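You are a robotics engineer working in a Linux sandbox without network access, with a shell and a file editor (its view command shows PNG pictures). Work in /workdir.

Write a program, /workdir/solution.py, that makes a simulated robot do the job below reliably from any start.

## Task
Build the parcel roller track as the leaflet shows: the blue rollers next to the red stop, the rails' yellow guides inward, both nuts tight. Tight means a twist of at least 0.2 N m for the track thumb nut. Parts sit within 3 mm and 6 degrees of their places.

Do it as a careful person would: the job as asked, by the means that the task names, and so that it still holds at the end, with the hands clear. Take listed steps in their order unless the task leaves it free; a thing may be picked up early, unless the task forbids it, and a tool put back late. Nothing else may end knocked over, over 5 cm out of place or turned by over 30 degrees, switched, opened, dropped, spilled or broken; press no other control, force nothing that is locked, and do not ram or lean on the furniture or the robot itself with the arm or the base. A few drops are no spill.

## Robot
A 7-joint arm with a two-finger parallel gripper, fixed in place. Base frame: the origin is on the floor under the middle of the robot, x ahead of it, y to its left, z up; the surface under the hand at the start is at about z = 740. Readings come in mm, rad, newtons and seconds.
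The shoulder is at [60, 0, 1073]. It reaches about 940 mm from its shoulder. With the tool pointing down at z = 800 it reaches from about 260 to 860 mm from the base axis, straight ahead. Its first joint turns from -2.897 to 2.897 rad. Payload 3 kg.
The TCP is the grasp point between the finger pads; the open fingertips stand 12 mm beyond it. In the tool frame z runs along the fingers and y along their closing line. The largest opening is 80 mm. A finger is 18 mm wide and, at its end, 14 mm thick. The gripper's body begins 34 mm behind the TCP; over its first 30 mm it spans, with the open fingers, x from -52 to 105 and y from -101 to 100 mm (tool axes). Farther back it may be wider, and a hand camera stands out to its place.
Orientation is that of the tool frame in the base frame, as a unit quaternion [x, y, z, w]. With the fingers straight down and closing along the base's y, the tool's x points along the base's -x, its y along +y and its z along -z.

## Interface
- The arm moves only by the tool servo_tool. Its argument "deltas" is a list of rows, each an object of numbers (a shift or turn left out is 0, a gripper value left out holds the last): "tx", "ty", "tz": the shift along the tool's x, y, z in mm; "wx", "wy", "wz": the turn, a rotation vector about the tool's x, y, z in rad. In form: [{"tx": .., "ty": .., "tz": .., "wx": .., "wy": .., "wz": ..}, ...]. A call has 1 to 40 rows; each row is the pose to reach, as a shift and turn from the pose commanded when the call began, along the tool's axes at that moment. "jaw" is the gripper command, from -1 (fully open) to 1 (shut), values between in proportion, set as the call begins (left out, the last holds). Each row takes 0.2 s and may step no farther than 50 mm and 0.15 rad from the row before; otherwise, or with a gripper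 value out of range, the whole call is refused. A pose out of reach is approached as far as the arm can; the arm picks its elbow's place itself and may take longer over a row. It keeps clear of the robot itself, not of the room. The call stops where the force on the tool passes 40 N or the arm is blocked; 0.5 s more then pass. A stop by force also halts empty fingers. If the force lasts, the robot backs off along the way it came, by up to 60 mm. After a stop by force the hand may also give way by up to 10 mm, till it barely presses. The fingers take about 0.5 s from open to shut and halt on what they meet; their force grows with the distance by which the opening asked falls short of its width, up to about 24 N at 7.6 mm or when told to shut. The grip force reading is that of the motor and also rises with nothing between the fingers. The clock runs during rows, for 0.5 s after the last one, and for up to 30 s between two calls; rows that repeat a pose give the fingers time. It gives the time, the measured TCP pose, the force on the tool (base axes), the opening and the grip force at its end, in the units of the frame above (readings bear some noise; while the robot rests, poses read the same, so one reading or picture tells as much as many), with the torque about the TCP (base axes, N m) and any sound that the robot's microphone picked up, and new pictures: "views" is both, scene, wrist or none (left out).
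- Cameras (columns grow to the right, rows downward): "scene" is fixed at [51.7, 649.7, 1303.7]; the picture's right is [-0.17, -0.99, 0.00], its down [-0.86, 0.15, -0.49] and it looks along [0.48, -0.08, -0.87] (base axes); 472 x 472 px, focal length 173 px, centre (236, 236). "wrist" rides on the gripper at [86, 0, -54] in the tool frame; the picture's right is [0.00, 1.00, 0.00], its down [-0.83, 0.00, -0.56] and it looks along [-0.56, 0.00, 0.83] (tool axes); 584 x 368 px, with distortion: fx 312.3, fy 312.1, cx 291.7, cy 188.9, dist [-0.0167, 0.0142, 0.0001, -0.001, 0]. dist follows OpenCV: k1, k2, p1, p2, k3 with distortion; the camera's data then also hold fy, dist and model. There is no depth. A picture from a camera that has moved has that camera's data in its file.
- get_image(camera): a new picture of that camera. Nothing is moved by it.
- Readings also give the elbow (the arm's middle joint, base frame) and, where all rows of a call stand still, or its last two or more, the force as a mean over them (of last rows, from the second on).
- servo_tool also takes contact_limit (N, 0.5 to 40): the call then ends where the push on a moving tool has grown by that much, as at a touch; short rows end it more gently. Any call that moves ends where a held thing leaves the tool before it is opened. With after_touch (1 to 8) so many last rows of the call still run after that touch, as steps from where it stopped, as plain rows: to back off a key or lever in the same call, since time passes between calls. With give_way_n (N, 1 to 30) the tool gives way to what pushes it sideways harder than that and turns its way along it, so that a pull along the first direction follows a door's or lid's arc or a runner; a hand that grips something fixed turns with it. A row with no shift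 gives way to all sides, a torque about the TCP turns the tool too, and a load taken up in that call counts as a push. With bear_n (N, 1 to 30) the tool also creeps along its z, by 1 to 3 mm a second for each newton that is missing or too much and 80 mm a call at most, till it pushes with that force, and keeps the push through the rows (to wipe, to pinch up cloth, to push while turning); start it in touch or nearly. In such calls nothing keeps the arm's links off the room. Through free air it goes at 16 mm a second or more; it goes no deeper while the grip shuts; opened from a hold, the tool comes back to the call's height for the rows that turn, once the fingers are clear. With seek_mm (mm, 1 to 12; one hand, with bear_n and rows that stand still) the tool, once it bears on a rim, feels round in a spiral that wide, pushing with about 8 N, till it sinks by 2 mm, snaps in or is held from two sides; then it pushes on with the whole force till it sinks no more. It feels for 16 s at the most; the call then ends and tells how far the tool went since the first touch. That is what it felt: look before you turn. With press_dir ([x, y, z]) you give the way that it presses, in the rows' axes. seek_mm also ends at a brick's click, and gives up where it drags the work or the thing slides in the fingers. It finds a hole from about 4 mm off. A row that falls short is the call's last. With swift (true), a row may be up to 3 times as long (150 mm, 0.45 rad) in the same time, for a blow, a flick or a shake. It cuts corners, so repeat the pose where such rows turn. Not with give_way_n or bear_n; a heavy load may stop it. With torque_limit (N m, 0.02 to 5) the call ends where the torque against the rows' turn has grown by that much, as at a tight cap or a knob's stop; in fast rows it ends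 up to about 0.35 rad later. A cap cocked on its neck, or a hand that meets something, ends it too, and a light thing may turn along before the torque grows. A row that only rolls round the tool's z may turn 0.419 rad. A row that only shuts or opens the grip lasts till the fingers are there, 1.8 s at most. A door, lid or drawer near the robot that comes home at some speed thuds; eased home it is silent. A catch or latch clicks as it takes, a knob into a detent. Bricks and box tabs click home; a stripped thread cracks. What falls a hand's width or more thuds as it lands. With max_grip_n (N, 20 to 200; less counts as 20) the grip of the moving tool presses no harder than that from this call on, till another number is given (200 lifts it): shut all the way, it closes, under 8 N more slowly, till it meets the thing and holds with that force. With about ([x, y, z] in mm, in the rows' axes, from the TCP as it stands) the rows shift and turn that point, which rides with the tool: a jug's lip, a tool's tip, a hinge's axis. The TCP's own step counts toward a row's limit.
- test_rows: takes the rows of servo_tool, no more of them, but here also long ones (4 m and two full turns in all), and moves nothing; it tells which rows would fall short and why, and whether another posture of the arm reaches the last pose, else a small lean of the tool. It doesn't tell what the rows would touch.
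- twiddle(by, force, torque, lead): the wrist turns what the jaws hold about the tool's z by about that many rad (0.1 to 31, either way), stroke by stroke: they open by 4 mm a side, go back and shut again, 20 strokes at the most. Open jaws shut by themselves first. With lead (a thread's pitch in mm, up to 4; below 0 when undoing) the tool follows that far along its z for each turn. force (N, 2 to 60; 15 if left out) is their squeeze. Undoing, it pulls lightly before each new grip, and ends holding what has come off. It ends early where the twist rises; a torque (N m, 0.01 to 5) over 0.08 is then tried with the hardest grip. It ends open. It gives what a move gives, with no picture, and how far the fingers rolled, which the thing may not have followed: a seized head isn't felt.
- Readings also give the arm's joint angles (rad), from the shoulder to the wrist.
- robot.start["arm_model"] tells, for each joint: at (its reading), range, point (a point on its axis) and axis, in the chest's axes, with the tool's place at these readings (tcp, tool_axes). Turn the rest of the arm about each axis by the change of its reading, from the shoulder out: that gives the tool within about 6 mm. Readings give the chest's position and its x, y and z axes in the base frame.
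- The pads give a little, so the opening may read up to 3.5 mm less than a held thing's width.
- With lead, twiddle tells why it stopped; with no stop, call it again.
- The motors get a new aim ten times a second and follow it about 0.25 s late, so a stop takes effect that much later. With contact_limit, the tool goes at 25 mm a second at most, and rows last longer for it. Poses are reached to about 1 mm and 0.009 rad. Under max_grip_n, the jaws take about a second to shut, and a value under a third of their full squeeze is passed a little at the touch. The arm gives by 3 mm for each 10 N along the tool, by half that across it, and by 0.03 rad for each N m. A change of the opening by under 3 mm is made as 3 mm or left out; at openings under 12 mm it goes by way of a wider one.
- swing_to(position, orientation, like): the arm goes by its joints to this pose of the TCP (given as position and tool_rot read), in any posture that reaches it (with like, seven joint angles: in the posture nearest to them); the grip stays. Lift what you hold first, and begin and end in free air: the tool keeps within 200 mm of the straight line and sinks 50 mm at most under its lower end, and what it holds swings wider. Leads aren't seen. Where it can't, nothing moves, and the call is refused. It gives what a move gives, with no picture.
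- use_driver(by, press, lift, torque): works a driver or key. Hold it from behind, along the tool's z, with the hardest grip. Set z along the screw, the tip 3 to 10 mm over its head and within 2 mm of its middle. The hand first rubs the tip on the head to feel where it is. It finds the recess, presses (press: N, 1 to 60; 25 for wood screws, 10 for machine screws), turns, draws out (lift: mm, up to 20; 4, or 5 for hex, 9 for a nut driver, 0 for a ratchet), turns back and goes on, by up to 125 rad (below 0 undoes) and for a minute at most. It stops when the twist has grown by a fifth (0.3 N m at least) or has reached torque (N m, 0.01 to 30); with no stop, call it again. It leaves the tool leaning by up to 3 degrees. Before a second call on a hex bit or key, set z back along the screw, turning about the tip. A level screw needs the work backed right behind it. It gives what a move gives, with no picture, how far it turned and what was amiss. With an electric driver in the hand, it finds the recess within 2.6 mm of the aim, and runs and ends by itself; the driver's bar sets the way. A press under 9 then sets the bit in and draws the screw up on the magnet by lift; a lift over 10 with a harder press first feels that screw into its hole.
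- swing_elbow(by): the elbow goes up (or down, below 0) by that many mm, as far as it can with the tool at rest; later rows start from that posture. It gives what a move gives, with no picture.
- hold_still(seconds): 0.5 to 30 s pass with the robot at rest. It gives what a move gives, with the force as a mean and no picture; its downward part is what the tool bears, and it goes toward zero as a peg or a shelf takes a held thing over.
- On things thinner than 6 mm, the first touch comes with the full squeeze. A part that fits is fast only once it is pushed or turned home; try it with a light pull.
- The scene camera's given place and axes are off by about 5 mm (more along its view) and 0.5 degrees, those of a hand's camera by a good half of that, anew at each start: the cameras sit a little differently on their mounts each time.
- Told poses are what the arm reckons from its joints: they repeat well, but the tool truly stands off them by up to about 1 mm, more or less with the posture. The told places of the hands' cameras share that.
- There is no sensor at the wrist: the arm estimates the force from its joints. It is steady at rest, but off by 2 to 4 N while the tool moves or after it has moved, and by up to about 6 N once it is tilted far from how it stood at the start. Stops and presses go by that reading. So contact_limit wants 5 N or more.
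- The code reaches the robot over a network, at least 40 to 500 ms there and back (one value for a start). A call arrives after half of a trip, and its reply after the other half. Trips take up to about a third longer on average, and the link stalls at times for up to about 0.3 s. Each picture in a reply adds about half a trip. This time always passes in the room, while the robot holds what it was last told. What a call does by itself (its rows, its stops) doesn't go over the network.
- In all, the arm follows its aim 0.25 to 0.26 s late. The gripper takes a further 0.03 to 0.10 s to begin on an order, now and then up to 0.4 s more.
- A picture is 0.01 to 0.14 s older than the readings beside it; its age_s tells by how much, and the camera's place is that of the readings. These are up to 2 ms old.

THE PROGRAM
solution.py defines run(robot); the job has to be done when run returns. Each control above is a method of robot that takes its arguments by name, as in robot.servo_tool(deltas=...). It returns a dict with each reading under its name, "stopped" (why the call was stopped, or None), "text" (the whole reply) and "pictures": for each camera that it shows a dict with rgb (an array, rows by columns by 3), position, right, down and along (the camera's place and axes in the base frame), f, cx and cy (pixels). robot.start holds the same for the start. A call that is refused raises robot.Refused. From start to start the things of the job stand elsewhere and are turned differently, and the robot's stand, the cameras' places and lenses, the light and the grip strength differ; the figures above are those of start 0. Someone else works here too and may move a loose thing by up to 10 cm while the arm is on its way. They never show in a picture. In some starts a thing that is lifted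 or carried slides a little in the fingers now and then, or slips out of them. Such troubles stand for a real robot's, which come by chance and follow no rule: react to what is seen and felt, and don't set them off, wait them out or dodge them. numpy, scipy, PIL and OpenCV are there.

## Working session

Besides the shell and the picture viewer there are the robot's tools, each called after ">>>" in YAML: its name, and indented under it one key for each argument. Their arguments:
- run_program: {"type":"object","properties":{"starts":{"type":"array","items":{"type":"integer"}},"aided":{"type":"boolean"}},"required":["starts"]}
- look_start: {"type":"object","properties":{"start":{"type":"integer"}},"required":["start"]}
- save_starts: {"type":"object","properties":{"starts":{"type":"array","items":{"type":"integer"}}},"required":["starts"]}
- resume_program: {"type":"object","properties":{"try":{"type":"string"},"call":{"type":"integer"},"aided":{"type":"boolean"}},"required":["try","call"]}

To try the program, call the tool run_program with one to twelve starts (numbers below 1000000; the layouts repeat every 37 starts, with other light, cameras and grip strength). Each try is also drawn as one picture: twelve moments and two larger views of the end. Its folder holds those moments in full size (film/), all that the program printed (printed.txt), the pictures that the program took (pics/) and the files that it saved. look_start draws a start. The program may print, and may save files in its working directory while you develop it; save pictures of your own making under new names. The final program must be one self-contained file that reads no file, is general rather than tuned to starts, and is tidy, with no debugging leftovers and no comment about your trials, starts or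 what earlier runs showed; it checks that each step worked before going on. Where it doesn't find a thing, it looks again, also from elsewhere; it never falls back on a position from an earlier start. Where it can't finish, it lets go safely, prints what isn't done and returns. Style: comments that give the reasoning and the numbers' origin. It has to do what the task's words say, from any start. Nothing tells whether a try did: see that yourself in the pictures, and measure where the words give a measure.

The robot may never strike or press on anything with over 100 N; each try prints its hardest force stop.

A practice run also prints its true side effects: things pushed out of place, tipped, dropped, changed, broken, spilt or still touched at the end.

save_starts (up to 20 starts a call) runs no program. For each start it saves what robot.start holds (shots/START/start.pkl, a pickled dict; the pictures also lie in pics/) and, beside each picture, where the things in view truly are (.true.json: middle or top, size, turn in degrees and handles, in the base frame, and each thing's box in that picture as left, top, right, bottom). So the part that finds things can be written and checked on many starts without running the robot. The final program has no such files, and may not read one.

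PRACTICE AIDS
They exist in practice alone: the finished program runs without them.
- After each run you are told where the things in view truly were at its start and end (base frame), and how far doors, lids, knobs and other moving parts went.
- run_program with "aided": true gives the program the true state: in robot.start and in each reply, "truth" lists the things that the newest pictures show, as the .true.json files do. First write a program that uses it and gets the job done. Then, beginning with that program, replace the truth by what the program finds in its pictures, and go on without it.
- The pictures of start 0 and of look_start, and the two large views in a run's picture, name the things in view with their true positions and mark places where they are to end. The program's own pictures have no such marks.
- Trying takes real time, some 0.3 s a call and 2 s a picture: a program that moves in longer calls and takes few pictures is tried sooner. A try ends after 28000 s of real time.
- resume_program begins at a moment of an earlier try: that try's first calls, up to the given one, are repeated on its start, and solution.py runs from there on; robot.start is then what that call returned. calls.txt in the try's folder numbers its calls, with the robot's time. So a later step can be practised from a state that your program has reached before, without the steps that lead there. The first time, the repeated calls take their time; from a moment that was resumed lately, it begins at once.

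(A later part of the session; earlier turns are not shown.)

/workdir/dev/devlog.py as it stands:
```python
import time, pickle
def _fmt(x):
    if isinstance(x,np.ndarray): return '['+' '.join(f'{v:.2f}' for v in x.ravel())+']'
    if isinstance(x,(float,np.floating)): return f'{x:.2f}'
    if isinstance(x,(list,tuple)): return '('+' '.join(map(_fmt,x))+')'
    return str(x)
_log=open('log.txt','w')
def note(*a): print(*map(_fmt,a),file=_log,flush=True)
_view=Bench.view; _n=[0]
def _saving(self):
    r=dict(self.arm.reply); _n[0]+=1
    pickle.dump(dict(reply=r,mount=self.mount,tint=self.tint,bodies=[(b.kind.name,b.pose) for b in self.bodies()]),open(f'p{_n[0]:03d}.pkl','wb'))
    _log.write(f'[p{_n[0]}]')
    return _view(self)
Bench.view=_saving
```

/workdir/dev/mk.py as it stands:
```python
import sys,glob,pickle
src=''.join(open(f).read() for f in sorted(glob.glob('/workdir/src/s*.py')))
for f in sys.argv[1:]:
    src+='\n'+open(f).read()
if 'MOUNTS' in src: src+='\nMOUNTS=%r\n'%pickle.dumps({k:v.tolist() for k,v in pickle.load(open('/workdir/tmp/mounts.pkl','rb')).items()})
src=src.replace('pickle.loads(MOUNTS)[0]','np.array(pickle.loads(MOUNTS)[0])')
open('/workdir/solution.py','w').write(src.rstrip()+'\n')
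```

```bash
cd /workdir; python dev/mk.py dev/devlog.py; sed -n 1,60p dev/mock.py; (timeout 550 python dev/mock.py 0 2>&1 | tail -8)
```

```text
# Offline stand-in for the robot: kinematics, a ray-cast picture, crude contacts.  usage: mock.py SEED [DROP_RATE] [flags]
import sys,os,time,json,glob,pickle,warnings
os.makedirs('/workdir/tmp/mock',exist_ok=True); os.chdir('/workdir/tmp/mock')
for f in glob.glob('p*.pkl'): os.remove(f)
exec(compile(open('/workdir/solution.py').read(),'solution.py','exec'))
seed=int(sys.argv[1]); rate=float(sys.argv[2]) if len(sys.argv)>2 else 0; flags=sys.argv[3:]; rng=np.random.default_rng(seed)
d=pickle.load(open(glob.glob(f'/workdir/runs/017_start{1+seed%4}/p030.pkl')[0].replace('p030','p0%02d'%{1:12,2:20,3:20,4:20}[1+seed%4]),'rb'))
K={k.name:k for k in (FRAME,BLOCK,STEEL,BLUE,STOP,RAIL,NUT,LEAFLET)}
world=[Part(K[k],p) for k,p in d['bodies']]; FR=world[0]
start=pickle.load(open('/workdir/shots/1/start.pkl','rb')); MOUNT=nudged(told_mount(start),np.r_[rng.normal(0,2,3),rng.normal(0,.004,3)])
FR.pose[2,3]=TABLE
def paint(kind):
    sh=kind.shape
    if kind is FRAME:
        g=(45,100,70); B=[((-140.2,-88,0),(140.2,88,6))]
        for s in (-1,1):
            bx=lambda x,y,z:B.append(tuple(np.sort(np.array([x,(s*y[0],s*y[1]),z],float),axis=1).T))
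            bx((-140.2,140.2),(53.4,56.8),(0,30)); bx((-140.2,140.2),(71.2,88),(0,30)); bx((-140.2,140.2),(53.4,88),(0,20))
            xs=[-140.2]+[x+k for x in STATIONS for k in (-11.2,11.2)]+[140.2]
            for a,b in zip(xs[::2],xs[1::2]): bx((a,b),(56.8,71.2),(0,30))
            bx((SOCKET_X-10.4,SOCKET_X+10.4),(31.4,34.5),(0,28)); bx((SOCKET_X+s*8.4,SOCKET_X+s*10.4),(-34.5,34.5),(0,28))
        return [(b,g) for b in B],[(x,(110,115,120)) for x in sh.drums]
    if kind is BLOCK:
        B=[((-8.5,-4.5,0),(8.5,4.5,1.9)),((-10,-6,1.9),(10,6,14))]+[(tuple(np.sort(np.array([(s*(3.35+1.9*k/6),s*10),(-6,6),(1.9,19+k/2)]),axis=1).T)) for s in (-1,1) for k in range(7)]
        return [(b,(215,205,180)) for b in B],[]
    c={BLOCK:(215,205,180),STEEL:(150,152,158),BLUE:(35,75,170),STOP:(170,35,35),NUT:(40,41,44),LEAFLET:(205,200,185),RAIL:(200,205,215)}[kind]
    bc=[c]*len(sh.boxes); dc=[c]*len(sh.drums)
    if kind is RAIL: bc[1]=(200,160,30)
    if kind in ROLLERS: dc[1]=(25,25,25); dc[2]=(190,190,195)
    if kind is RAIL: return list(zip(sh.boxes,bc)),[((np.array([x,0,2.]),3.6,2.05),(70,72,75)) for x in (-125,0,125)]
    return list(zip(sh.boxes,bc)),list(zip(sh.drums,dc))
PAINT={k:paint(k) for k in K.values()}; L=unit(np.array([.35,-.2,.9]))
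def render(reply):
    v=View(reply,MOUNT); H,W=368,584; S=2
    if not hasattr(render,'r'):
        px=(np.mgrid[:H*S,:W*S][::-1].reshape(2,-1).T+.5)/S-.5; render.r=(v.rays(px)@v.pose[:3,:3]).reshape(H*S,W*S,3).astype('f4')
    rays=render.r; depth=(TABLE-v.eye[2])/np.minimum(rays@v.pose[2,:3].astype('f4'),-1e-3); im=np.zeros((H*S,W*S,3),'f4')+np.float32([128,135,140])
    fs=finger_shape(reply['width'])
    items=[(PAINT[b.kind],b.pose,b.kind) for b in world]+[(([(b,(50,48,48) if i%4==0 else (170,172,178)) for i,b in enumerate(fs.boxes)],[]),v.tool,None)]
    for (boxes,drums),pose,kind in items:
        R=pose[:3,:3].T@v.pose[:3,:3]; e=apply(inverse(pose),v.eye); light=pose[:3,:3].T@L
        for geo,col in boxes+drums:
            lo,hi=(np.array(geo[0]),np.array(geo[1])) if len(geo)==2 else (geo[0]-(geo[1],geo[1],geo[2]),geo[0]+(geo[1],geo[1],geo[2]))
            px=(v.project(apply(pose,list(product(*zip(lo,hi)))))+.5)*S; a=np.clip(px.min(0)-6,0,[W*S,H*S]).astype(int); b=np.clip(px.max(0)+6,0,[W*S,H*S]).astype(int)
            if (b<=a).any(): continue
            sl=np.s_[a[1]:b[1],a[0]:b[0]]; r=rays[sl]@R.T.astype('f4'); r[np.abs(r)<1e-7]=1e-7
            t0,t1=(lo-e).astype('f4')/r,(hi-e).astype('f4')/r; tn,tf=np.minimum(t0,t1),np.maximum(t0,t1)
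            if len(geo)==2:
                t=tn.max(2); hit=t<tf.min(2); n=-np.sign(r)*(tn==t[...,None])
            else:
                s=(e-geo[0])[:2]; sq=(r[...,:2]**2).sum(2); ne=-(r[...,:2]@s)/sq; ins=ne**2-(s@s-geo[1]**2)/sq; ch=np.sqrt(np.maximum(ins,0))
                t=np.maximum(ne-ch,tn[...,2]); hit=(ins>0)&(t<np.minimum(ne+ch,tf[...,2]))
                n=np.where((ne-ch>tn[...,2])[...,None],np.dstack([(s+r[...,:2]*t[...,None])/geo[1],0*t]),-np.sign(r)*Z)
            hit&=(t>1)&(t<depth[sl]); sh=0.62+0.42*(n[hit]@light)
            if kind is STEEL: sh=sh*(1+.45*np.sin(7*n[hit]@light))
            if kind is FRAME: sh=sh*(0.55+0.015*np.minimum(30,e[2]+(r[...,2]*t)[hit]))
            depth[sl][hit]=t[hit]; im[sl][hit]=sh[:,None]*col
    im=cv2.GaussianBlur(cv2.resize(im,(W,H),interpolation=cv2.INTER_AREA),(0,0),.6)+rng.normal(0,1.2,(H,W,1))
    return np.clip(im,0,255).astype('u1')
SEATS=leaflet_steps()
The track is built and both nuts are tight.
mock end 442 s 271 calls 109 real; seated 20 of 20
```

>>> run_program:
  starts: [36,48,53,66,72,69,67,70,68,85,54,58]

```text
start 36: the program ran to its end; ended at 1237 s after 356 calls; force stops 0; side effects: none; picture: runs/029_start36/film.png
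truly, at the start (base frame, mm): track frame middle [383.0, 606.0, 769.0], turned -52.0 degrees; bearing block middle [359.0, 315.0, 751.0], turned -56.0 degrees; bearing block middle [384.0, 277.0, 751.0], turned -83.0 degrees; bearing block middle [416.0, 182.0, 751.0], turned -42.0 degrees; bearing block middle [401.0, 356.0, 751.0], turned -79.0 degrees; bearing block middle [434.0, 311.0, 751.0], turned -43.0 degrees; bearing block middle [548.0, 276.0, 751.0], turned -76.0 degrees; bearing block middle [535.0, 426.0, 751.0], turned -17.0 degrees; bearing block middle [493.0, 392.0, 751.0], turned -64.0 degrees; bearing block middle [463.0, 353.0, 751.0], turned -66.0 degrees; bearing block middle [484.0, 438.0, 751.0], turned -50.0 degrees; steel roller middle [79.0, 678.0, 759.0], turned 59.0 degrees; steel roller middle [108.0, 725.0, 759.0], turned 59.0 degrees; steel roller middle [166.0, 821.0, 759.0], turned 59.0 degrees; blue brake roller middle [50.0, 630.0, 759.0], turned 59.0 degrees; blue brake roller middle [137.0, 773.0, 759.0], turned 59.0 degrees
truly, at the end (base frame, mm): track frame middle [383.0, 606.0, 769.0], turned -53.0 degrees; bearing block middle [404.0, 684.0, 771.0], turned -52.0 degrees; bearing block middle [374.0, 724.0, 771.0], turned -53.0 degrees; bearing block middle [434.0, 644.0, 771.0], turned -53.0 degrees; bearing block middle [464.0, 605.0, 771.0], turned -52.0 degrees; steel roller middle [384.0, 606.0, 777.0], turned -52.0 degrees; steel roller middle [354.0, 646.0, 777.0], turned -52.0 degrees; steel roller middle [323.0, 685.0, 777.0], turned -52.0 degrees; blue brake roller middle [415.0, 566.0, 777.0], turned -52.0 degrees; blue brake roller middle [445.0, 527.0, 777.0], turned -53.0 degrees; guide rail middle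 [327.0, 563.0, 793.0], turned 127.0 degrees; guide rail middle [440.0, 650.0, 793.0], turned -53.0 degrees; red end stop middle [462.0, 503.0, 777.0], turned 127.0 degrees; track thumb nut middle [447.0, 654.0, 802.0], turned -117.0 degrees; track thumb nut middle [320.0, 557.0, 802.0], turned -7.0 degrees; track leaflet middle [526.0, 791.0, 873.0], turned -49.0 degrees
The track is built and both nuts are tight.

start 48: the program ran to its end; ended at 1039 s after 333 calls; force stops 0; side effects: none; picture: runs/029_start48/film.png
truly, at the start (base frame, mm): track frame middle [370.0, 595.0, 769.0], turned -56.0 degrees; bearing block middle [358.0, 304.0, 751.0], turned -63.0 degrees; bearing block middle [506.0, 250.0, 751.0], turned -61.0 degrees; bearing block middle [472.0, 201.0, 751.0], turned -73.0 degrees; bearing block middle [373.0, 338.0, 751.0], turned -51.0 degrees; bearing block middle [375.0, 248.0, 751.0], turned -32.0 degrees; bearing block middle [392.0, 205.0, 751.0], turned -59.0 degrees; bearing block middle [542.0, 421.0, 751.0], turned -45.0 degrees; bearing block middle [311.0, 317.0, 751.0], turned -55.0 degrees; bearing block middle [488.0, 307.0, 751.0], turned -72.0 degrees; bearing block middle [437.0, 399.0, 751.0], turned -44.0 degrees; steel roller middle [116.0, 723.0, 759.0], turned 55.0 degrees; steel roller middle [148.0, 769.0, 759.0], turned 55.0 degrees; steel roller middle [212.0, 860.0, 759.0], turned 55.0 degrees; blue brake roller middle [84.0, 677.0, 759.0], turned 55.0 degrees; blue brake roller middle [180.0, 814.0, 759.0], turned 55.0 degrees
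truly, at the end (base frame, mm): track frame middle [370.0, 595.0, 769.0], turned -56.0 degrees; bearing block middle [423.0, 630.0, 771.0], turned -57.0 degrees; bearing block middle [451.0, 588.0, 771.0], turned -56.0 degrees; bearing block middle [396.0, 672.0, 771.0], turned -56.0 degrees; bearing block middle [368.0, 714.0, 771.0], turned 123.0 degrees; steel roller middle [370.0, 596.0, 777.0], turned -57.0 degrees; steel roller middle [342.0, 638.0, 777.0], turned -56.0 degrees; steel roller middle [315.0, 678.0, 777.0], turned 124.0 degrees; blue brake roller middle [398.0, 554.0, 777.0], turned -56.0 degrees; blue brake roller middle [425.0, 511.0, 777.0], turned -57.0 degrees; guide rail middle [311.0, 555.0, 793.0], turned 123.0 degrees; guide rail middle [430.0, 634.0, 793.0], turned -57.0 degrees; red end stop middle [442.0, 488.0, 777.0], turned 124.0 degrees; track thumb nut middle [303.0, 551.0, 802.0], turned -166.0 degrees; track thumb nut middle [437.0, 639.0, 802.0], turned -91.0 degrees; ribbed board middle [149.0, 770.0, 745.0], turned -35.0 degrees
The track is built and both nuts are tight.

start 53: the program ran to its end; ended at 993 s after 339 calls; force stops 0; side effects: none; picture: runs/029_start53/film.png
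truly, at the start (base frame, mm): track frame middle [677.0, 177.0, 769.0], turned -76.0 degrees; bearing block middle [463.0, -45.0, 751.0], turned -70.0 degrees; bearing block middle [425.0, -59.0, 751.0], turned -112.0 degrees; bearing block middle [436.0, -110.0, 751.0], turned -62.0 degrees; bearing block middle [407.0, 104.0, 751.0], turned -95.0 degrees; bearing block middle [470.0, -118.0, 751.0], turned -82.0 degrees; bearing block middle [502.0, -75.0, 751.0], turned -101.0 degrees; bearing block middle [509.0, -7.0, 751.0], turned -99.0 degrees; bearing block middle [664.0, -34.0, 751.0], turned -116.0 degrees; bearing block middle [582.0, -81.0, 751.0], turned -72.0 degrees; bearing block middle [635.0, -74.0, 751.0], turned -99.0 degrees; steel roller middle [598.0, 481.0, 759.0], turned 2.0 degrees; steel roller middle [654.0, 484.0, 759.0], turned 2.0 degrees; steel roller middle [766.0, 488.0, 759.0], turned 2.0 degrees; blue brake roller middle [542.0, 479.0, 759.0], turned 2.0 degrees; blue brake roller middle [710.0, 486.0, 759.0], turned 2.0 degrees
truly, at the end (base frame, mm): track frame middle [677.0, 176.0, 769.0], turned -76.0 degrees; bearing block middle [751.0, 144.0, 771.0], turned -76.0 degrees; bearing block middle [739.0, 192.0, 771.0], turned -76.0 degrees; bearing block middle [727.0, 240.0, 771.0], turned -76.0 degrees; bearing block middle [716.0, 289.0, 771.0], turned -76.0 degrees; steel roller middle [678.0, 177.0, 777.0], turned -76.0 degrees; steel roller middle [666.0, 225.0, 777.0], turned -76.0 degrees; steel roller middle [653.0, 273.0, 777.0], turned 104.0 degrees; blue brake roller middle [690.0, 128.0, 777.0], turned -76.0 degrees; blue brake roller middle [700.0, 79.0, 777.0], turned -76.0 degrees; guide rail middle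 [607.0, 159.0, 793.0], turned 104.0 degrees; guide rail middle [747.0, 194.0, 793.0], turned -76.0 degrees; red end stop middle [709.0, 51.0, 777.0], turned 104.0 degrees; track thumb nut middle [599.0, 157.0, 802.0], turned -42.0 degrees; track thumb nut middle [755.0, 196.0, 802.0], turned -136.0 degrees; track leaflet middle [955.0, 153.0, 873.0], turned -89.0 degrees
near rail: the part slipped out of the fingers
The track is built and both nuts are tight.

start 66: the program ran to its end; ended at 1247 s after 368 calls; force stops 0; side effects: none; picture: runs/029_start66/film.png
truly, at the start (base frame, mm): track frame middle [701.0, 151.0, 769.0], turned -93.0 degrees; bearing block middle [421.0, -62.0, 751.0], turned -113.0 degrees; bearing block middle [451.0, -2.0, 751.0], turned -86.0 degrees; bearing block middle [462.0, -110.0, 751.0], turned -117.0 degrees; bearing block middle [616.0, -106.0, 751.0], turned -114.0 degrees; bearing block middle [509.0, -27.0, 751.0], turned -79.0 degrees; bearing block middle [503.0, -152.0, 751.0], turned -64.0 degrees; bearing block middle [587.0, -48.0, 751.0], turned -81.0 degrees; bearing block middle [676.0, -25.0, 751.0], turned -108.0 degrees; bearing block middle [469.0, -44.0, 751.0], turned -112.0 degrees; bearing block middle [633.0, -44.0, 751.0], turned -96.0 degrees; steel roller middle [537.0, 446.0, 759.0], turned -16.0 degrees; steel roller middle [590.0, 431.0, 759.0], turned -16.0 degrees; steel roller middle [698.0, 399.0, 759.0], turned -16.0 degrees; blue brake roller middle [483.0, 462.0, 759.0], turned -16.0 degrees; blue brake roller middle [644.0, 415.0, 759.0], turned -16.0 degrees
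truly, at the end (base frame, mm): track frame middle [700.0, 151.0, 769.0], turned -93.0 degrees; bearing block middle [763.0, 147.0, 771.0], turned -94.0 degrees; bearing block middle [761.0, 97.0, 771.0], turned -93.0 degrees; bearing block middle [766.0, 197.0, 771.0], turned -94.0 degrees; bearing block middle [769.0, 246.0, 771.0], turned -93.0 degrees; steel roller middle [700.0, 150.0, 777.0], turned -94.0 degrees; steel roller middle [702.0, 201.0, 777.0], turned -93.0 degrees; steel roller middle [705.0, 250.0, 777.0], turned -93.0 degrees; blue brake roller middle [693.0, 52.0, 777.0], turned -94.0 degrees; blue brake roller middle [696.0, 100.0, 777.0], turned -93.0 degrees; guide rail middle [628.0, 155.0, 793.0], turned 87.0 degrees; guide rail middle [771.0, 146.0, 793.0], turned -93.0 degrees; red end stop middle [692.0, 21.0, 777.0], turned 87.0 degrees; track thumb nut middle [620.0, 156.0, 802.0], turned -83.0 degrees; track thumb nut middle [779.0, 146.0, 802.0], turned -102.0 degrees; track leaflet middle [933.0, 229.0, 873.0], turned -90.0 degrees
blue roller at 50: the part slipped out of the fingers
The track is built and both nuts are tight.

start 72: the program ran to its end; ended at 1023 s after 338 calls; force stops 0; side effects: none; picture: runs/029_start72/film.png
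truly, at the start (base frame, mm): track frame middle [697.0, 182.0, 769.0], turned -92.0 degrees; bearing block middle [467.0, -35.0, 751.0], turned -102.0 degrees; bearing block middle [472.0, 26.0, 751.0], turned -75.0 degrees; bearing block middle [452.0, -152.0, 751.0], turned -69.0 degrees; bearing block middle [576.0, 88.0, 751.0], turned -100.0 degrees; bearing block middle [610.0, -113.0, 751.0], turned -99.0 degrees; bearing block middle [625.0, -220.0, 751.0], turned -64.0 degrees; bearing block middle [637.0, 7.0, 751.0], turned -79.0 degrees; bearing block middle [519.0, -49.0, 751.0], turned -123.0 degrees; bearing block middle [558.0, -130.0, 751.0], turned -125.0 degrees; bearing block middle [522.0, 23.0, 751.0], turned -113.0 degrees; steel roller middle [505.0, 454.0, 759.0], turned 11.0 degrees; steel roller middle [560.0, 465.0, 759.0], turned 11.0 degrees; steel roller middle [670.0, 488.0, 759.0], turned 11.0 degrees; blue brake roller middle [450.0, 443.0, 759.0], turned 11.0 degrees; blue brake roller middle [615.0, 476.0, 759.0], turned 11.0 degrees
truly, at the end (base frame, mm): track frame middle [696.0, 182.0, 769.0], turned -92.0 degrees; bearing block middle [762.0, 229.0, 771.0], turned -92.0 degrees; bearing block middle [760.0, 179.0, 771.0], turned -92.0 degrees; bearing block middle [764.0, 278.0, 771.0], turned 88.0 degrees; bearing block middle [758.0, 129.0, 771.0], turned -92.0 degrees; steel roller middle [696.0, 182.0, 777.0], turned -92.0 degrees; steel roller middle [699.0, 231.0, 777.0], turned -92.0 degrees; steel roller middle [700.0, 281.0, 777.0], turned -93.0 degrees; blue brake roller middle [694.0, 131.0, 777.0], turned -92.0 degrees; guide rail middle [624.0, 185.0, 793.0], turned 88.0 degrees; guide rail middle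 [769.0, 179.0, 793.0], turned -92.0 degrees; red end stop middle [691.0, 52.0, 777.0], turned 88.0 degrees; track thumb nut middle [776.0, 178.0, 802.0], turned -145.0 degrees; track thumb nut middle [616.0, 185.0, 802.0], turned -146.0 degrees; track leaflet middle [920.0, 253.0, 873.0], turned -95.0 degrees; ribbed board middle [561.0, 466.0, 745.0], turned -79.0 degrees
The track is built and both nuts are tight.

start 69: the program ran to its end; ended at 960 s after 327 calls; force stops 0; side effects: none; picture: runs/029_start69/film.png
truly, at the start (base frame, mm): track frame middle [333.0, 593.0, 769.0], turned -48.0 degrees; bearing block middle [310.0, 281.0, 751.0], turned -9.0 degrees; bearing block middle [381.0, 293.0, 751.0], turned -82.0 degrees; bearing block middle [492.0, 204.0, 751.0], turned -45.0 degrees; bearing block middle [314.0, 341.0, 751.0], turned -65.0 degrees; bearing block middle [433.0, 299.0, 751.0], turned -43.0 degrees; bearing block middle [575.0, 297.0, 751.0], turned -35.0 degrees; bearing block middle [424.0, 406.0, 751.0], turned -23.0 degrees; bearing block middle [455.0, 322.0, 751.0], turned -16.0 degrees; bearing block middle [525.0, 331.0, 751.0], turned -21.0 degrees; bearing block middle [492.0, 473.0, 751.0], turned -64.0 degrees; steel roller middle [92.0, 720.0, 759.0], turned 42.0 degrees; steel roller middle [133.0, 758.0, 759.0], turned 42.0 degrees; blue brake roller middle [50.0, 683.0, 759.0], turned 42.0 degrees; blue brake roller middle [175.0, 796.0, 759.0], turned 42.0 degrees; guide rail middle [146.0, 453.0, 751.0], turned -42.0 degrees
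truly, at the end (base frame, mm): track frame middle [333.0, 592.0, 769.0], turned -48.0 degrees; bearing block middle [380.0, 635.0, 771.0], turned -48.0 degrees; bearing block middle [313.0, 709.0, 771.0], turned 132.0 degrees; bearing block middle [413.0, 598.0, 771.0], turned -48.0 degrees; bearing block middle [347.0, 672.0, 771.0], turned -48.0 degrees; steel roller middle [333.0, 592.0, 777.0], turned -48.0 degrees; steel roller middle [300.0, 629.0, 777.0], turned -48.0 degrees; steel roller middle [267.0, 666.0, 777.0], turned -48.0 degrees; blue brake roller middle [366.0, 556.0, 777.0], turned -48.0 degrees; guide rail middle [280.0, 543.0, 793.0], turned 132.0 degrees; guide rail middle [387.0, 640.0, 793.0], turned -48.0 degrees; red end stop middle [420.0, 496.0, 777.0], turned 132.0 degrees; track thumb nut middle [392.0, 646.0, 802.0], turned -45.0 degrees; track thumb nut middle [274.0, 538.0, 802.0], turned -75.0 degrees; ribbed board middle [133.0, 758.0, 745.0], turned -48.0 degrees; track leaflet middle [526.0, 775.0, 873.0], turned -34.0 degrees
The track is built and both nuts are tight.

start 67: the program ran to its end; ended at 1109 s after 360 calls; force stops 0; side effects: none; picture: runs/029_start67/film.png
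truly, at the start (base frame, mm): track frame middle [362.0, 591.0, 769.0], turned -44.0 degrees; bearing block middle [325.0, 279.0, 751.0], turned -17.0 degrees; bearing block middle [292.0, 304.0, 751.0], turned -72.0 degrees; bearing block middle [401.0, 251.0, 751.0], turned -37.0 degrees; bearing block middle [410.0, 350.0, 751.0], turned -39.0 degrees; bearing block middle [339.0, 325.0, 751.0], turned -43.0 degrees; bearing block middle [459.0, 238.0, 751.0], turned -31.0 degrees; bearing block middle [484.0, 379.0, 751.0], turned -70.0 degrees; bearing block middle [384.0, 303.0, 751.0], turned -56.0 degrees; bearing block middle [533.0, 416.0, 751.0], turned -13.0 degrees; bearing block middle [366.0, 422.0, 751.0], turned -47.0 degrees; steel roller middle [39.0, 724.0, 759.0], turned 36.0 degrees; steel roller middle [85.0, 757.0, 759.0], turned 36.0 degrees; steel roller middle [175.0, 823.0, 759.0], turned 36.0 degrees; blue brake roller middle [-6.0, 691.0, 759.0], turned 36.0 degrees; blue brake roller middle [130.0, 790.0, 759.0], turned 36.0 degrees
truly, at the end (base frame, mm): track frame middle [362.0, 590.0, 769.0], turned -45.0 degrees; bearing block middle [442.0, 601.0, 771.0], turned -45.0 degrees; bearing block middle [371.0, 671.0, 771.0], turned -45.0 degrees; bearing block middle [407.0, 636.0, 771.0], turned -45.0 degrees; bearing block middle [335.0, 706.0, 771.0], turned -44.0 degrees; steel roller middle [363.0, 590.0, 777.0], turned -45.0 degrees; steel roller middle [325.0, 625.0, 777.0], turned -45.0 degrees; steel roller middle [291.0, 661.0, 777.0], turned -44.0 degrees; blue brake roller middle [398.0, 555.0, 777.0], turned -45.0 degrees; blue brake roller middle [433.0, 520.0, 777.0], turned -45.0 degrees; guide rail middle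 [413.0, 641.0, 793.0], turned -45.0 degrees; guide rail middle [311.0, 540.0, 793.0], turned 136.0 degrees; red end stop middle [455.0, 499.0, 777.0], turned 135.0 degrees; track thumb nut middle [306.0, 533.0, 802.0], turned -16.0 degrees; track thumb nut middle [418.0, 647.0, 802.0], turned -49.0 degrees; track leaflet middle [459.0, 840.0, 873.0], turned -53.0 degrees
truly, parts that move: order carton right wall turns from 90 (shut) to 0 (open) degrees: 2 at the start, 2 to 2 on the way, 2 at the end
The track is built and both nuts are tight.

start 70: the program ran to its end; ended at 1009 s after 343 calls; force stops 0; side effects: none; picture: runs/029_start70/film.png
truly, at the start (base frame, mm): track frame middle [327.0, 598.0, 769.0], turned -44.0 degrees; bearing block middle [331.0, 329.0, 751.0], turned -50.0 degrees; bearing block middle [389.0, 410.0, 751.0], turned -52.0 degrees; bearing block middle [499.0, 197.0, 751.0], turned -22.0 degrees; bearing block middle [371.0, 311.0, 751.0], turned -50.0 degrees; bearing block middle [307.0, 300.0, 751.0], turned -14.0 degrees; bearing block middle [512.0, 234.0, 751.0], turned -10.0 degrees; bearing block middle [452.0, 386.0, 751.0], turned -33.0 degrees; bearing block middle [375.0, 374.0, 751.0], turned -25.0 degrees; bearing block middle [437.0, 230.0, 751.0], turned -31.0 degrees; bearing block middle [466.0, 440.0, 751.0], turned -49.0 degrees; steel roller middle [50.0, 690.0, 759.0], turned 40.0 degrees; steel roller middle [93.0, 725.0, 759.0], turned 40.0 degrees; steel roller middle [179.0, 797.0, 759.0], turned 40.0 degrees; blue brake roller middle [7.0, 654.0, 759.0], turned 40.0 degrees; blue brake roller middle [136.0, 761.0, 759.0], turned 40.0 degrees
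truly, at the end (base frame, mm): track frame middle [327.0, 598.0, 769.0], turned -44.0 degrees; bearing block middle [407.0, 610.0, 771.0], turned -44.0 degrees; bearing block middle [371.0, 644.0, 771.0], turned -44.0 degrees; bearing block middle [335.0, 679.0, 771.0], turned -44.0 degrees; bearing block middle [299.0, 713.0, 771.0], turned -44.0 degrees; steel roller middle [327.0, 598.0, 777.0], turned -44.0 degrees; steel roller middle [290.0, 633.0, 777.0], turned -44.0 degrees; steel roller middle [255.0, 667.0, 777.0], turned -44.0 degrees; blue brake roller middle [363.0, 563.0, 777.0], turned -44.0 degrees; blue brake roller middle [399.0, 529.0, 777.0], turned -44.0 degrees; guide rail middle [277.0, 545.0, 793.0], turned 136.0 degrees; guide rail middle [376.0, 650.0, 793.0], turned -44.0 degrees; red end stop middle [421.0, 508.0, 777.0], turned -44.0 degrees; track thumb nut middle [382.0, 656.0, 802.0], turned -99.0 degrees; track thumb nut middle [271.0, 540.0, 802.0], turned -60.0 degrees; ribbed board middle [94.0, 726.0, 745.0], turned -50.0 degrees
block at -50 in the far wall: the part slipped out of the fingers
near rail: the part slipped out of the fingers
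The track is built and both nuts are tight.

start 68: the program ran to its end; ended at 1031 s after 338 calls; force stops 0; side effects: none; picture: runs/029_start68/film.png
truly, at the start (base frame, mm): track frame middle [386.0, 591.0, 769.0], turned -46.0 degrees; bearing block middle [339.0, 337.0, 751.0], turned -45.0 degrees; bearing block middle [397.0, 260.0, 751.0], turned -64.0 degrees; bearing block middle [553.0, 284.0, 751.0], turned -39.0 degrees; bearing block middle [337.0, 290.0, 751.0], turned -25.0 degrees; bearing block middle [477.0, 375.0, 751.0], turned -37.0 degrees; bearing block middle [429.0, 237.0, 751.0], turned -36.0 degrees; bearing block middle [519.0, 382.0, 751.0], turned -51.0 degrees; bearing block middle [428.0, 348.0, 751.0], turned -51.0 degrees; bearing block middle [423.0, 294.0, 751.0], turned -41.0 degrees; bearing block middle [472.0, 424.0, 751.0], turned -25.0 degrees; steel roller middle [48.0, 722.0, 759.0], turned 21.0 degrees; steel roller middle [101.0, 742.0, 759.0], turned 21.0 degrees; steel roller middle [206.0, 781.0, 759.0], turned 21.0 degrees; blue brake roller middle [-4.0, 703.0, 759.0], turned 21.0 degrees; blue brake roller middle [153.0, 762.0, 759.0], turned 21.0 degrees
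truly, at the end (base frame, mm): track frame middle [386.0, 591.0, 769.0], turned -46.0 degrees; bearing block middle [398.0, 671.0, 771.0], turned -46.0 degrees; bearing block middle [467.0, 599.0, 771.0], turned -46.0 degrees; bearing block middle [432.0, 635.0, 771.0], turned -46.0 degrees; bearing block middle [364.0, 707.0, 771.0], turned 134.0 degrees; steel roller middle [386.0, 592.0, 777.0], turned -46.0 degrees; steel roller middle [351.0, 627.0, 777.0], turned -46.0 degrees; steel roller middle [317.0, 663.0, 777.0], turned -46.0 degrees; blue brake roller middle [420.0, 555.0, 777.0], turned -46.0 degrees; guide rail middle [334.0, 540.0, 793.0], turned 134.0 degrees; guide rail middle [437.0, 641.0, 793.0], turned -46.0 degrees; track thumb nut middle [328.0, 535.0, 802.0], turned -23.0 degrees; track thumb nut middle [444.0, 646.0, 802.0], turned -68.0 degrees; track leaflet middle [579.0, 714.0, 873.0], turned -46.0 degrees; ribbed board middle [103.0, 743.0, 745.0], turned -69.0 degrees
block at -100 in the near wall: the part slipped out of the fingers
The track is built and both nuts are tight.

start 85: the program ran to its end; ended at 1342 s after 353 calls; force stops 0; side effects: none; picture: runs/029_start85/film.png
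truly, at the start (base frame, mm): track frame middle [370.0, 595.0, 769.0], turned -56.0 degrees; bearing block middle [358.0, 304.0, 751.0], turned -63.0 degrees; bearing block middle [506.0, 250.0, 751.0], turned -61.0 degrees; bearing block middle [472.0, 201.0, 751.0], turned -73.0 degrees; bearing block middle [373.0, 338.0, 751.0], turned -51.0 degrees; bearing block middle [375.0, 248.0, 751.0], turned -32.0 degrees; bearing block middle [392.0, 205.0, 751.0], turned -59.0 degrees; bearing block middle [542.0, 421.0, 751.0], turned -45.0 degrees; bearing block middle [488.0, 307.0, 751.0], turned -72.0 degrees; bearing block middle [437.0, 399.0, 751.0], turned -44.0 degrees; steel roller middle [116.0, 723.0, 759.0], turned 55.0 degrees; steel roller middle [148.0, 769.0, 759.0], turned 55.0 degrees; steel roller middle [212.0, 860.0, 759.0], turned 55.0 degrees; blue brake roller middle [84.0, 677.0, 759.0], turned 55.0 degrees; blue brake roller middle [180.0, 814.0, 759.0], turned 55.0 degrees; guide rail middle [171.0, 469.0, 751.0], turned -42.0 degrees
truly, at the end (base frame, mm): track frame middle [367.0, 592.0, 769.0], turned -57.0 degrees; bearing block middle [421.0, 627.0, 771.0], turned -57.0 degrees; bearing block middle [448.0, 585.0, 771.0], turned -57.0 degrees; bearing block middle [393.0, 669.0, 771.0], turned -57.0 degrees; bearing block middle [366.0, 711.0, 771.0], turned 123.0 degrees; steel roller middle [367.0, 592.0, 777.0], turned -57.0 degrees; steel roller middle [341.0, 634.0, 777.0], turned -57.0 degrees; steel roller middle [312.0, 676.0, 777.0], turned 123.0 degrees; blue brake roller middle [394.0, 551.0, 777.0], turned -57.0 degrees; guide rail middle [427.0, 632.0, 793.0], turned -57.0 degrees; guide rail middle [307.0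, 553.0, 793.0], turned 123.0 degrees; track thumb nut middle [300.0, 549.0, 802.0], turned -177.0 degrees; track thumb nut middle [434.0, 636.0, 802.0], turned -83.0 degrees; ribbed board middle [148.0, 768.0, 745.0], turned -35.0 degrees; track leaflet middle [493.0, 846.0, 873.0], turned -50.0 degrees
The track is built and both nuts are tight.

start 54: the program ran to its end; ended at 1015 s after 333 calls; force stops 0; side effects: none; picture: runs/029_start54/film.png
truly, at the start (base frame, mm): track frame middle [349.0, 577.0, 769.0], turned -37.0 degrees; bearing block middle [339.0, 282.0, 751.0], turned -40.0 degrees; bearing block middle [381.0, 252.0, 751.0], turned -23.0 degrees; bearing block middle [432.0, 235.0, 751.0], turned -15.0 degrees; bearing block middle [405.0, 349.0, 751.0], turned -75.0 degrees; bearing block middle [410.0, 284.0, 751.0], turned -57.0 degrees; bearing block middle [552.0, 302.0, 751.0], turned -73.0 degrees; bearing block middle [436.0, 391.0, 751.0], turned -43.0 degrees; bearing block middle [366.0, 320.0, 751.0], turned -54.0 degrees; bearing block middle [525.0, 266.0, 751.0], turned -71.0 degrees; bearing block middle [463.0, 436.0, 751.0], turned -41.0 degrees; steel roller middle [124.0, 718.0, 759.0], turned 50.0 degrees; steel roller middle [160.0, 760.0, 759.0], turned 50.0 degrees; blue brake roller middle [88.0, 675.0, 759.0], turned 50.0 degrees; blue brake roller middle [196.0, 803.0, 759.0], turned 50.0 degrees; guide rail middle [131.0, 474.0, 751.0], turned -44.0 degrees
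truly, at the end (base frame, mm): track frame middle [348.0, 576.0, 769.0], turned -37.0 degrees; bearing block middle [347.0, 657.0, 771.0], turned -37.0 degrees; bearing block middle [427.0, 597.0, 771.0], turned -37.0 degrees; bearing block middle [387.0, 627.0, 771.0], turned -37.0 degrees; bearing block middle [307.0, 687.0, 771.0], turned -37.0 degrees; steel roller middle [349.0, 576.0, 777.0], turned -37.0 degrees; steel roller middle [308.0, 606.0, 777.0], turned -37.0 degrees; steel roller middle [269.0, 636.0, 777.0], turned -37.0 degrees; blue brake roller middle [389.0, 545.0, 777.0], turned -37.0 degrees; guide rail middle [392.0, 633.0, 793.0], turned -37.0 degrees; guide rail middle [305.0, 519.0, 793.0], turned 143.0 degrees; red end stop middle [451.0, 498.0, 777.0], turned -37.0 degrees; track thumb nut middle [300.0, 512.0, 802.0], turned 25.0 degrees; track thumb nut middle [397.0, 639.0, 802.0], turned -45.0 degrees; ribbed board middle [161.0, 761.0, 745.0], turned -40.0 degrees; track leaflet middle [578.0, 739.0, 873.0], turned -35.0 degrees
The track is built and both nuts are tight.

start 58: the program ran to its end; ended at 874 s after 299 calls; force stops 0; side effects: none; picture: runs/029_start58/film.png
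truly, at the start (base frame, mm): track frame middle [351.0, 572.0, 769.0], turned -40.0 degrees; bearing block middle [315.0, 271.0, 751.0], turned -53.0 degrees; bearing block middle [344.0, 291.0, 751.0], turned -68.0 degrees; bearing block middle [394.0, 238.0, 751.0], turned -35.0 degrees; bearing block middle [372.0, 362.0, 751.0], turned -54.0 degrees; bearing block middle [417.0, 335.0, 751.0], turned -47.0 degrees; bearing block middle [547.0, 290.0, 751.0], turned -10.0 degrees; bearing block middle [426.0, 369.0, 751.0], turned -61.0 degrees; bearing block middle [453.0, 302.0, 751.0], turned -31.0 degrees; bearing block middle [501.0, 280.0, 751.0], turned -24.0 degrees; bearing block middle [462.0, 428.0, 751.0], turned -42.0 degrees; steel roller middle [113.0, 739.0, 759.0], turned 40.0 degrees; steel roller middle [156.0, 774.0, 759.0], turned 40.0 degrees; steel roller middle [243.0, 846.0, 759.0], turned 40.0 degrees; blue brake roller middle [70.0, 703.0, 759.0], turned 40.0 degrees; blue brake roller middle [199.0, 810.0, 759.0], turned 40.0 degrees
truly, at the end (base frame, mm): track frame middle [351.0, 572.0, 769.0], turned -40.0 degrees; bearing block middle [430.0, 589.0, 771.0], turned -41.0 degrees; bearing block middle [354.0, 653.0, 771.0], turned -40.0 degrees; bearing block middle [316.0, 686.0, 771.0], turned -40.0 degrees; bearing block middle [392.0, 621.0, 771.0], turned -41.0 degrees; steel roller middle [350.0, 573.0, 777.0], turned -40.0 degrees; steel roller middle [313.0, 605.0, 777.0], turned -40.0 degrees; steel roller middle [275.0, 637.0, 777.0], turned -41.0 degrees; blue brake roller middle [389.0, 540.0, 777.0], turned -40.0 degrees; blue brake roller middle [427.0, 507.0, 777.0], turned -40.0 degrees; guide rail middle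 [304.0, 517.0, 793.0], turned 140.0 degrees; guide rail middle [397.0, 627.0, 793.0], turned -40.0 degrees; track thumb nut middle [299.0, 511.0, 802.0], turned -147.0 degrees; track thumb nut middle [403.0, 633.0, 802.0], turned -67.0 degrees; ribbed board middle [158.0, 776.0, 745.0], turned -50.0 degrees; track leaflet middle [461.0, 849.0, 873.0], turned -46.0 degrees
The track is built and both nuts are tight.
```

```bash
cd /workdir; ls runs/029_start85 | grep -v '^p[0-9]' ; ls runs/029_start85/film; python dev/ev.py 029 . 14 | cut -c1-420; grep -c untwisted runs/029_*/log.txt | tr '\n' ' '; grep -h "SHORT\|blocked\|stop:" runs/029_*/log.txt | cut -c1-150 | sort | uniq -c | sort -rn | head -20
```

```text
calls.txt
film
film.png
log.txt
pics
printed.txt
solution.py
00_0s.png
01_47s.png
02_77s.png
03_126s.png
04_193s.png
05_267s.png
06_332s.png
07_458s.png
08_688s.png
09_1005s.png
10_1190s.png
11_1342s.png
== 029_start36
far nut: P1w27L0/0 FA FA FA 
near nut: P1w27L0/0 FA 
== 029_start48
steel roller -100: p53:steel(248,-145,12)^0,1,0@.81 P2w26L7/5 
far nut: P1w27L0/0 FA 
near nut: P1w27L0/0 FA 
== 029_start53
near rail: P5w4L15/15 DROP(-16,-140,86) p73:rail(-10,-148,37)^-.2,.4,.9@.95 P5w4L25/5 
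far nut: P1w27L0/0 FA 
near nut: P1w27L0/0 FA 
== 029_start54
far nut: P1w27L0/0 FA 
near nut: P1w27L0/0 FA 
== 029_start58
far nut: P1w27L0/0 FA 
near nut: P1w27L0/0 FA 
== 029_start66
blue roller 50: P1w26L0/0 DROP(-175,-231,50) p58:blue(-206,-248,16)^0,1,-.1@.92 P1w26L0/0 
far nut: P1w27L0/0 FA FA 
near nut: P1w27L0/0 FA 
== 029_start67
block 100 far: P4w20L5/5 p47:block(266,-215,11)^0,0,1@.93 
block 50 near: P2w20L10/10 p56:block(192,-248,11)^0,0,1@.88 
far nut: P1w27L0/0 FA 
near nut: P1w27L0/0 FA 
== 029_start68
block -100 near: P5w20L10/10 DROP(120,-166,50) p38:block(106,-167,8)^.3,1,0@.88 P4w20L10/10 
block 100 near: P119w20L19/19>275,-115,8 p46:block(269,-105,6)^0,1,0@.87 P25w20L50/30>236,-138,0 p51:block(235,-138,11)^0,0,1@.87 P3w20L5/5 
far nut: P1w27L0/0 FA FA 
near nut: P1w27L0/0 FA 
== 029_start69
far nut: P1w27L0/0 FA 
near nut: P1w27L0/0 FA 
== 029_start70
block -50 far: P2w20L5/5 DROP(377,-132,50) p17:gone-block p17:block(334,-161,11)^0,0,1@.88 p17:block(385,-134,11)^0,0,1@.81 P2w20L5/5 
near rail: P5w4L10/10 DROP(27,-225,62) p76:rail(23,-229,18)^0,0,1@.93 P5w4L10/10 
far nut: P1w27L0/0 FA 
near nut: P1w27L0/0 FA 
== 029_start72
far nut: P1w27L0/0 FA 
near nut: P1w27L0/0 FA 
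== 029_start85
steel roller -100: p52:steel(-273,29,19)^0,1,0@.78 P15w26L18/10 
far nut: P1w27L0/0 FA 
near nut: P1w27L0/0 FA FA 
runs/029_start36/log.txt:0 runs/029_start48/log.txt:0 runs/029_start53/log.txt:0 runs/029_start54/log.txt:0 runs/029_start58/log.txt:0 runs/029_start66/log.txt:0 runs/029_start67/log.txt:0 runs/029_start68/log.txt:0 runs/029_start69/log.txt:0 runs/029_start70/log.txt:0 runs/029_start72/log.txt:0 runs/029_start85/log.txt:0       3    stop: stopped in row 5: it sank and bears again, or is held from two sides;  ()
      2    stop: stopped in row 2: the force on the tool changed by as much as was aske ()
      1   blocked 6.82 [0.40 -2.40 -0.80]
      1   blocked 5.79 [-1.60 -0.50 1.20]
      1   blocked 1.77 [0.60 -0.30 2.80]
      1    stop: stopped in row 9: the held thing left the tool; the commanded pose is  ()
      1    stop: stopped in row 5: the held thing left the tool; the commanded pose is  ()
      1    stop: stopped in row 4: the held thing left the tool; the commanded pose is  ()
      1    stop: stopped in row 4: the force on the tool changed by as much as was aske ()
      1    stop: stopped in row 1: the force on the tool changed by as much as was aske ()
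      1    stop: stopped in row 19: the held thing left the tool; the commanded pose is ()
      1    stop: stopped in row 14: the held thing left the tool; the commanded pose is ()
```

View /workdir/runs/029_start85/film.png

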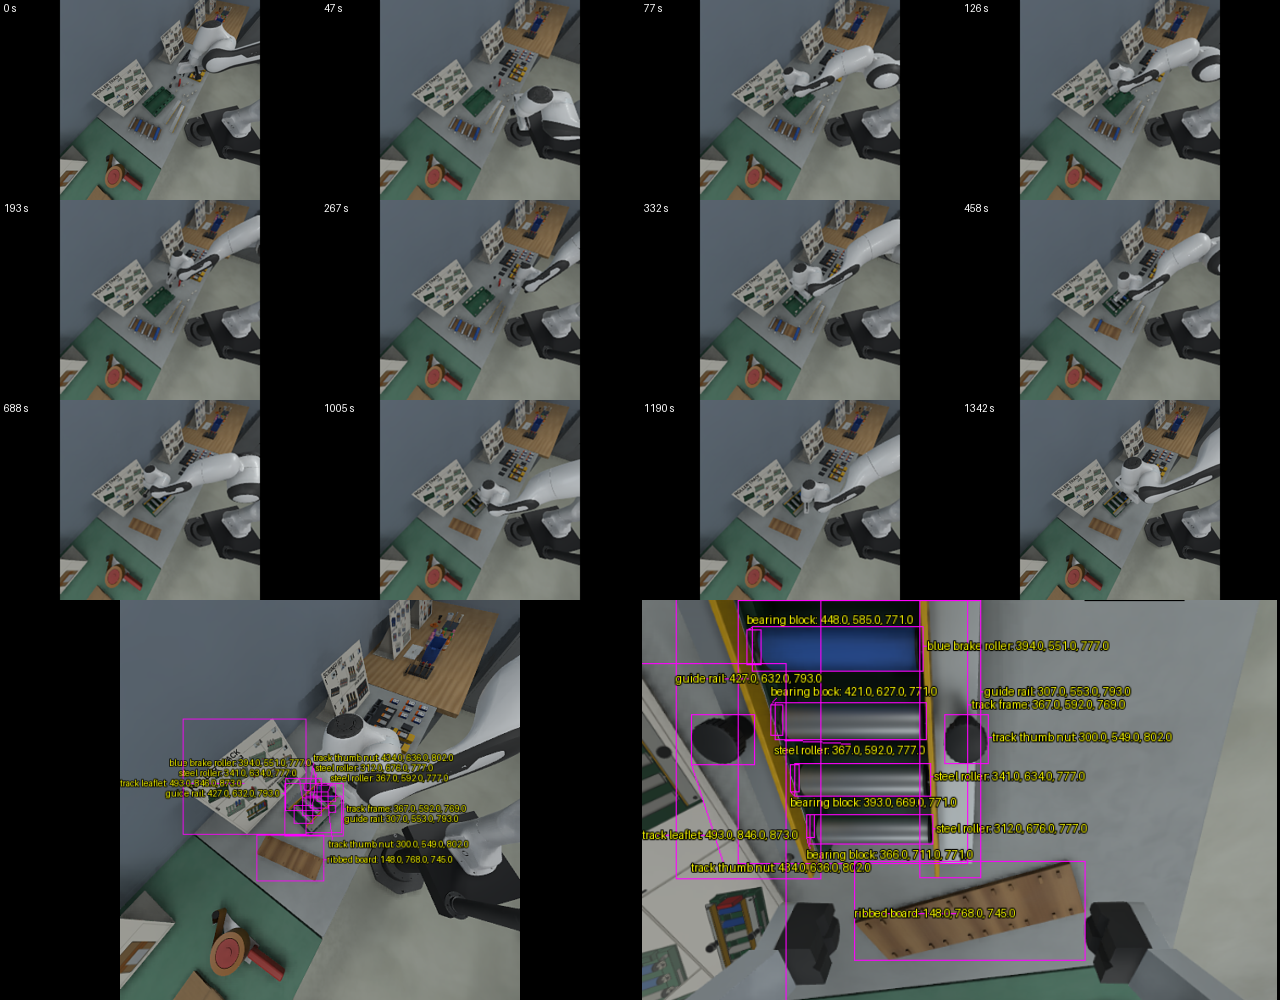

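```bash
cd /workdir; grep -A14 "^steel roller at -100" runs/029_start48/log.txt | cut -c1-190; grep -A9 "^steel roller at -100" runs/029_start85/log.txt | cut -c1-190; grep -B4 -A6 "blocked" runs/029_*/log.txt | cut -c10-170 | head -50; grep -h twiddle runs/029_*/log.txt | cut -c1-14,20-95 | sed 's/[0-9.]\+/#/' | awk '{$2="";print}' | sed 's/\[.*//' | sort | uniq -c | sort -rn | head; grep -c "leaflet ()" runs/02[4-9]*/log.txt | grep -v ":0"
```

```text
steel roller at -100 348.90 56
  plan cost 41.30 [-310.89 16.19 17.94] -> [246.00 -145.95 11.84] width 25.69 leans (38 38) yaws (-107 -40) room 2.03 2.98 104
   test_rows every row is in reach
[p49]  hover [0.04 -0.33 0.00] 1.55 ()
  shut None 24.80 [0.18 -0.00 -0.50]
[p50]  in hand [1.18 -0.08 -0.36] [0.06 0.63 0.21] 0.68
  press 0.31 [-1.80 1.70 -0.50]
[p51][p52][p53]  hunt steel roller 0 [246.00 -145.95 18.84] 104
  new steel roller [248.36 -145.32 12.33] up [-0.00 1.00 -0.00] 0.81 ((0.91 0.64 0.00 1.00) (0.85 0.94 0.00 1.00) (0.85 0.82 0.00 1.00))
  plan cost 2.12 [248.36 -145.32 12.33] -> [-100.00 0.00 37.00] width 26 leans (7 5) yaws (-48 -36) room 4.13 5.50 114
[p54]  hover [0.12 0.04 0.00] 1.97 ()
  shut None 24.80 [0.08 -0.41 -0.21]
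[p55]  in hand [-0.18 -0.08 0.44] [-0.03 -0.01 -0.07] 0.72
  frame [0.24 -0.04 -0.02] 0.01 0.76 48
  press 1.81 [-1.90 -0.90 3.50]
steel roller at -100 362.40 52
  plan cost 19.64 [-308.75 14.36 18.72] -> [-273.47 28.46 18.72] width 5.80 leans (21 21) yaws (66 68) room 1.51 7.61 54
   test_rows every row is in reach
[p49]  hover [0.11 0.29 0.00] 1.30 ()
  shut None 5.20 [0.02 0.07 0.60]
[p50][p51][p52]  hunt steel roller 0 [-273.47 28.46 19.62] 55
  new steel roller [-272.78 29.08 18.78] up [0.00 1.00 0.01] 0.78 ((0.93 0.74 0.00 1.00) (0.95 0.91 0.00 1.00) (0.95 0.93 0.00 1.00))
  plan cost 15.20 [-272.78 29.08 18.78] -> [-100.00 0.00 37.00] width 26 leans (18 10) yaws (-111 -36) room 1.87 6.65 64
   test_rows every row is in reach
[p53]  hover [-0.02 -0.24 0.00] 2.07 ()
start54/log.txt-  shut None 11.80 [0.03 0.12 -0.10]
start54/log.txt-[p22]  in hand [0.02 0.02 0.29] [0.07 -0.23 -0.11] 0.81
start54/log.txt-  frame [-0.28 -0.48 0.03] 0.01 0.58 79
start54/log.txt-   stop: stopped in row 2: the force on the tool changed by as much as was aske ()
start54/log.txt:  blocked 6.82 [0.40 -2.40 -0.80]
start54/log.txt-   stop: stopped in row 5: it sank and bears again, or is held from two sides;  ()
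start54/log.txt-  press 1.82 [0.70 -1.80 2.90]
start54/log.txt-  down [-0.97 -0.55 -0.08] [1.10 -0.90 -0.50]
start54/log.txt-[p23]  inspect 0.86 ((0.87 1.35 0.00 0.82))
start54/log.txt-  off seat [-0.27 -0.52 0.00] 0.13
start54/log.txt-block at 100 in the far wall 178.70 34

start66/log.txt-  shut None 3.90 [0.10 0.38 0.29]
start66/log.txt-[p72]  in hand [-0.74 -0.03 -0.03] [-0.02 -0.12 -0.01] 0.77
start66/log.txt-  frame [-1.29 -1.44 0.04] 0.09 0.58 73
start66/log.txt-   stop: stopped in row 4: the force on the tool changed by as much as was aske ()
start66/log.txt:  blocked 5.79 [-1.60 -0.50 1.20]
start66/log.txt-   stop: stopped in row 5: it sank and bears again, or is held from two sides;  ()
start66/log.txt-  press 0.89 [0.30 0.40 2.60]
start66/log.txt-  down [-1.46 -0.27 -1.11] [1.20 0.50 0.80]
start66/log.txt-[p73][p74]  inspect 0.80 ((0.83 1.35 0.00 0.51) (0.93 1.35 0.00 0.95))
start66/log.txt-  off seat [0.35 -0.98 -0.27] 0.95
start66/log.txt-near rail 557.20 63

start70/log.txt-  shut None 25.40 [0.02 0.30 0.50]
start70/log.txt-[p90]  in hand [-0.25 -0.03 0.63] [0.06 0.86 -0.00] 0.78
start70/log.txt-  frame [0.14 -0.36 -0.02] 0.02 0.87 94
start70/log.txt-   stop: stopped in row 2: the force on the tool changed by as much as was aske ()
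start70/log.txt:  blocked 1.77 [0.60 -0.30 2.80]
start70/log.txt-   stop: stopped in row 5: it sank and bears again, or is held from two sides;  ()
start70/log.txt-  press 3.57 [-2.10 -4.20 10.90]
start70/log.txt-  down [-0.77 -0.23 1.57] [-0.90 -0.90 2.10]
start70/log.txt-[p91][p92]  inspect 0.79 ((0.75 1.35 0.08 1.00) (0.82 1.35 0.04 1.00))
start70/log.txt-  off seat [-0.24 -0.38 6.26] 0.95
start70/log.txt-  twiddle 18.15 7  [271.70 539.80 821.60] ()
     11 twiddle  twist at the wrist rose to the torque asked for 
      4 twiddle  turns too hard, or the strokes slip, at about 0.41 N m 
      3 twiddle  turns too hard, or the strokes slip, at about 0.47 N m 
      3 twiddle  turns too hard, or the strokes slip, at about 0.38 N m 
      2 twiddle  turns too hard, or the strokes slip, at about 0.39 N m 
      2 twiddle  turns too hard, or the strokes slip, at about 0.34 N m 
      2 twiddle  turns too hard, or the strokes slip, at about 0.32 N m 
      1 twiddle  turns too hard, or the strokes slip, at about 0.48 N m 
      1 twiddle  turns too hard, or the strokes slip, at about 0.46 N m 
      1 twiddle  turns too hard, or the strokes slip, at about 0.45 N m 
runs/029_start67/log.txt:1
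```

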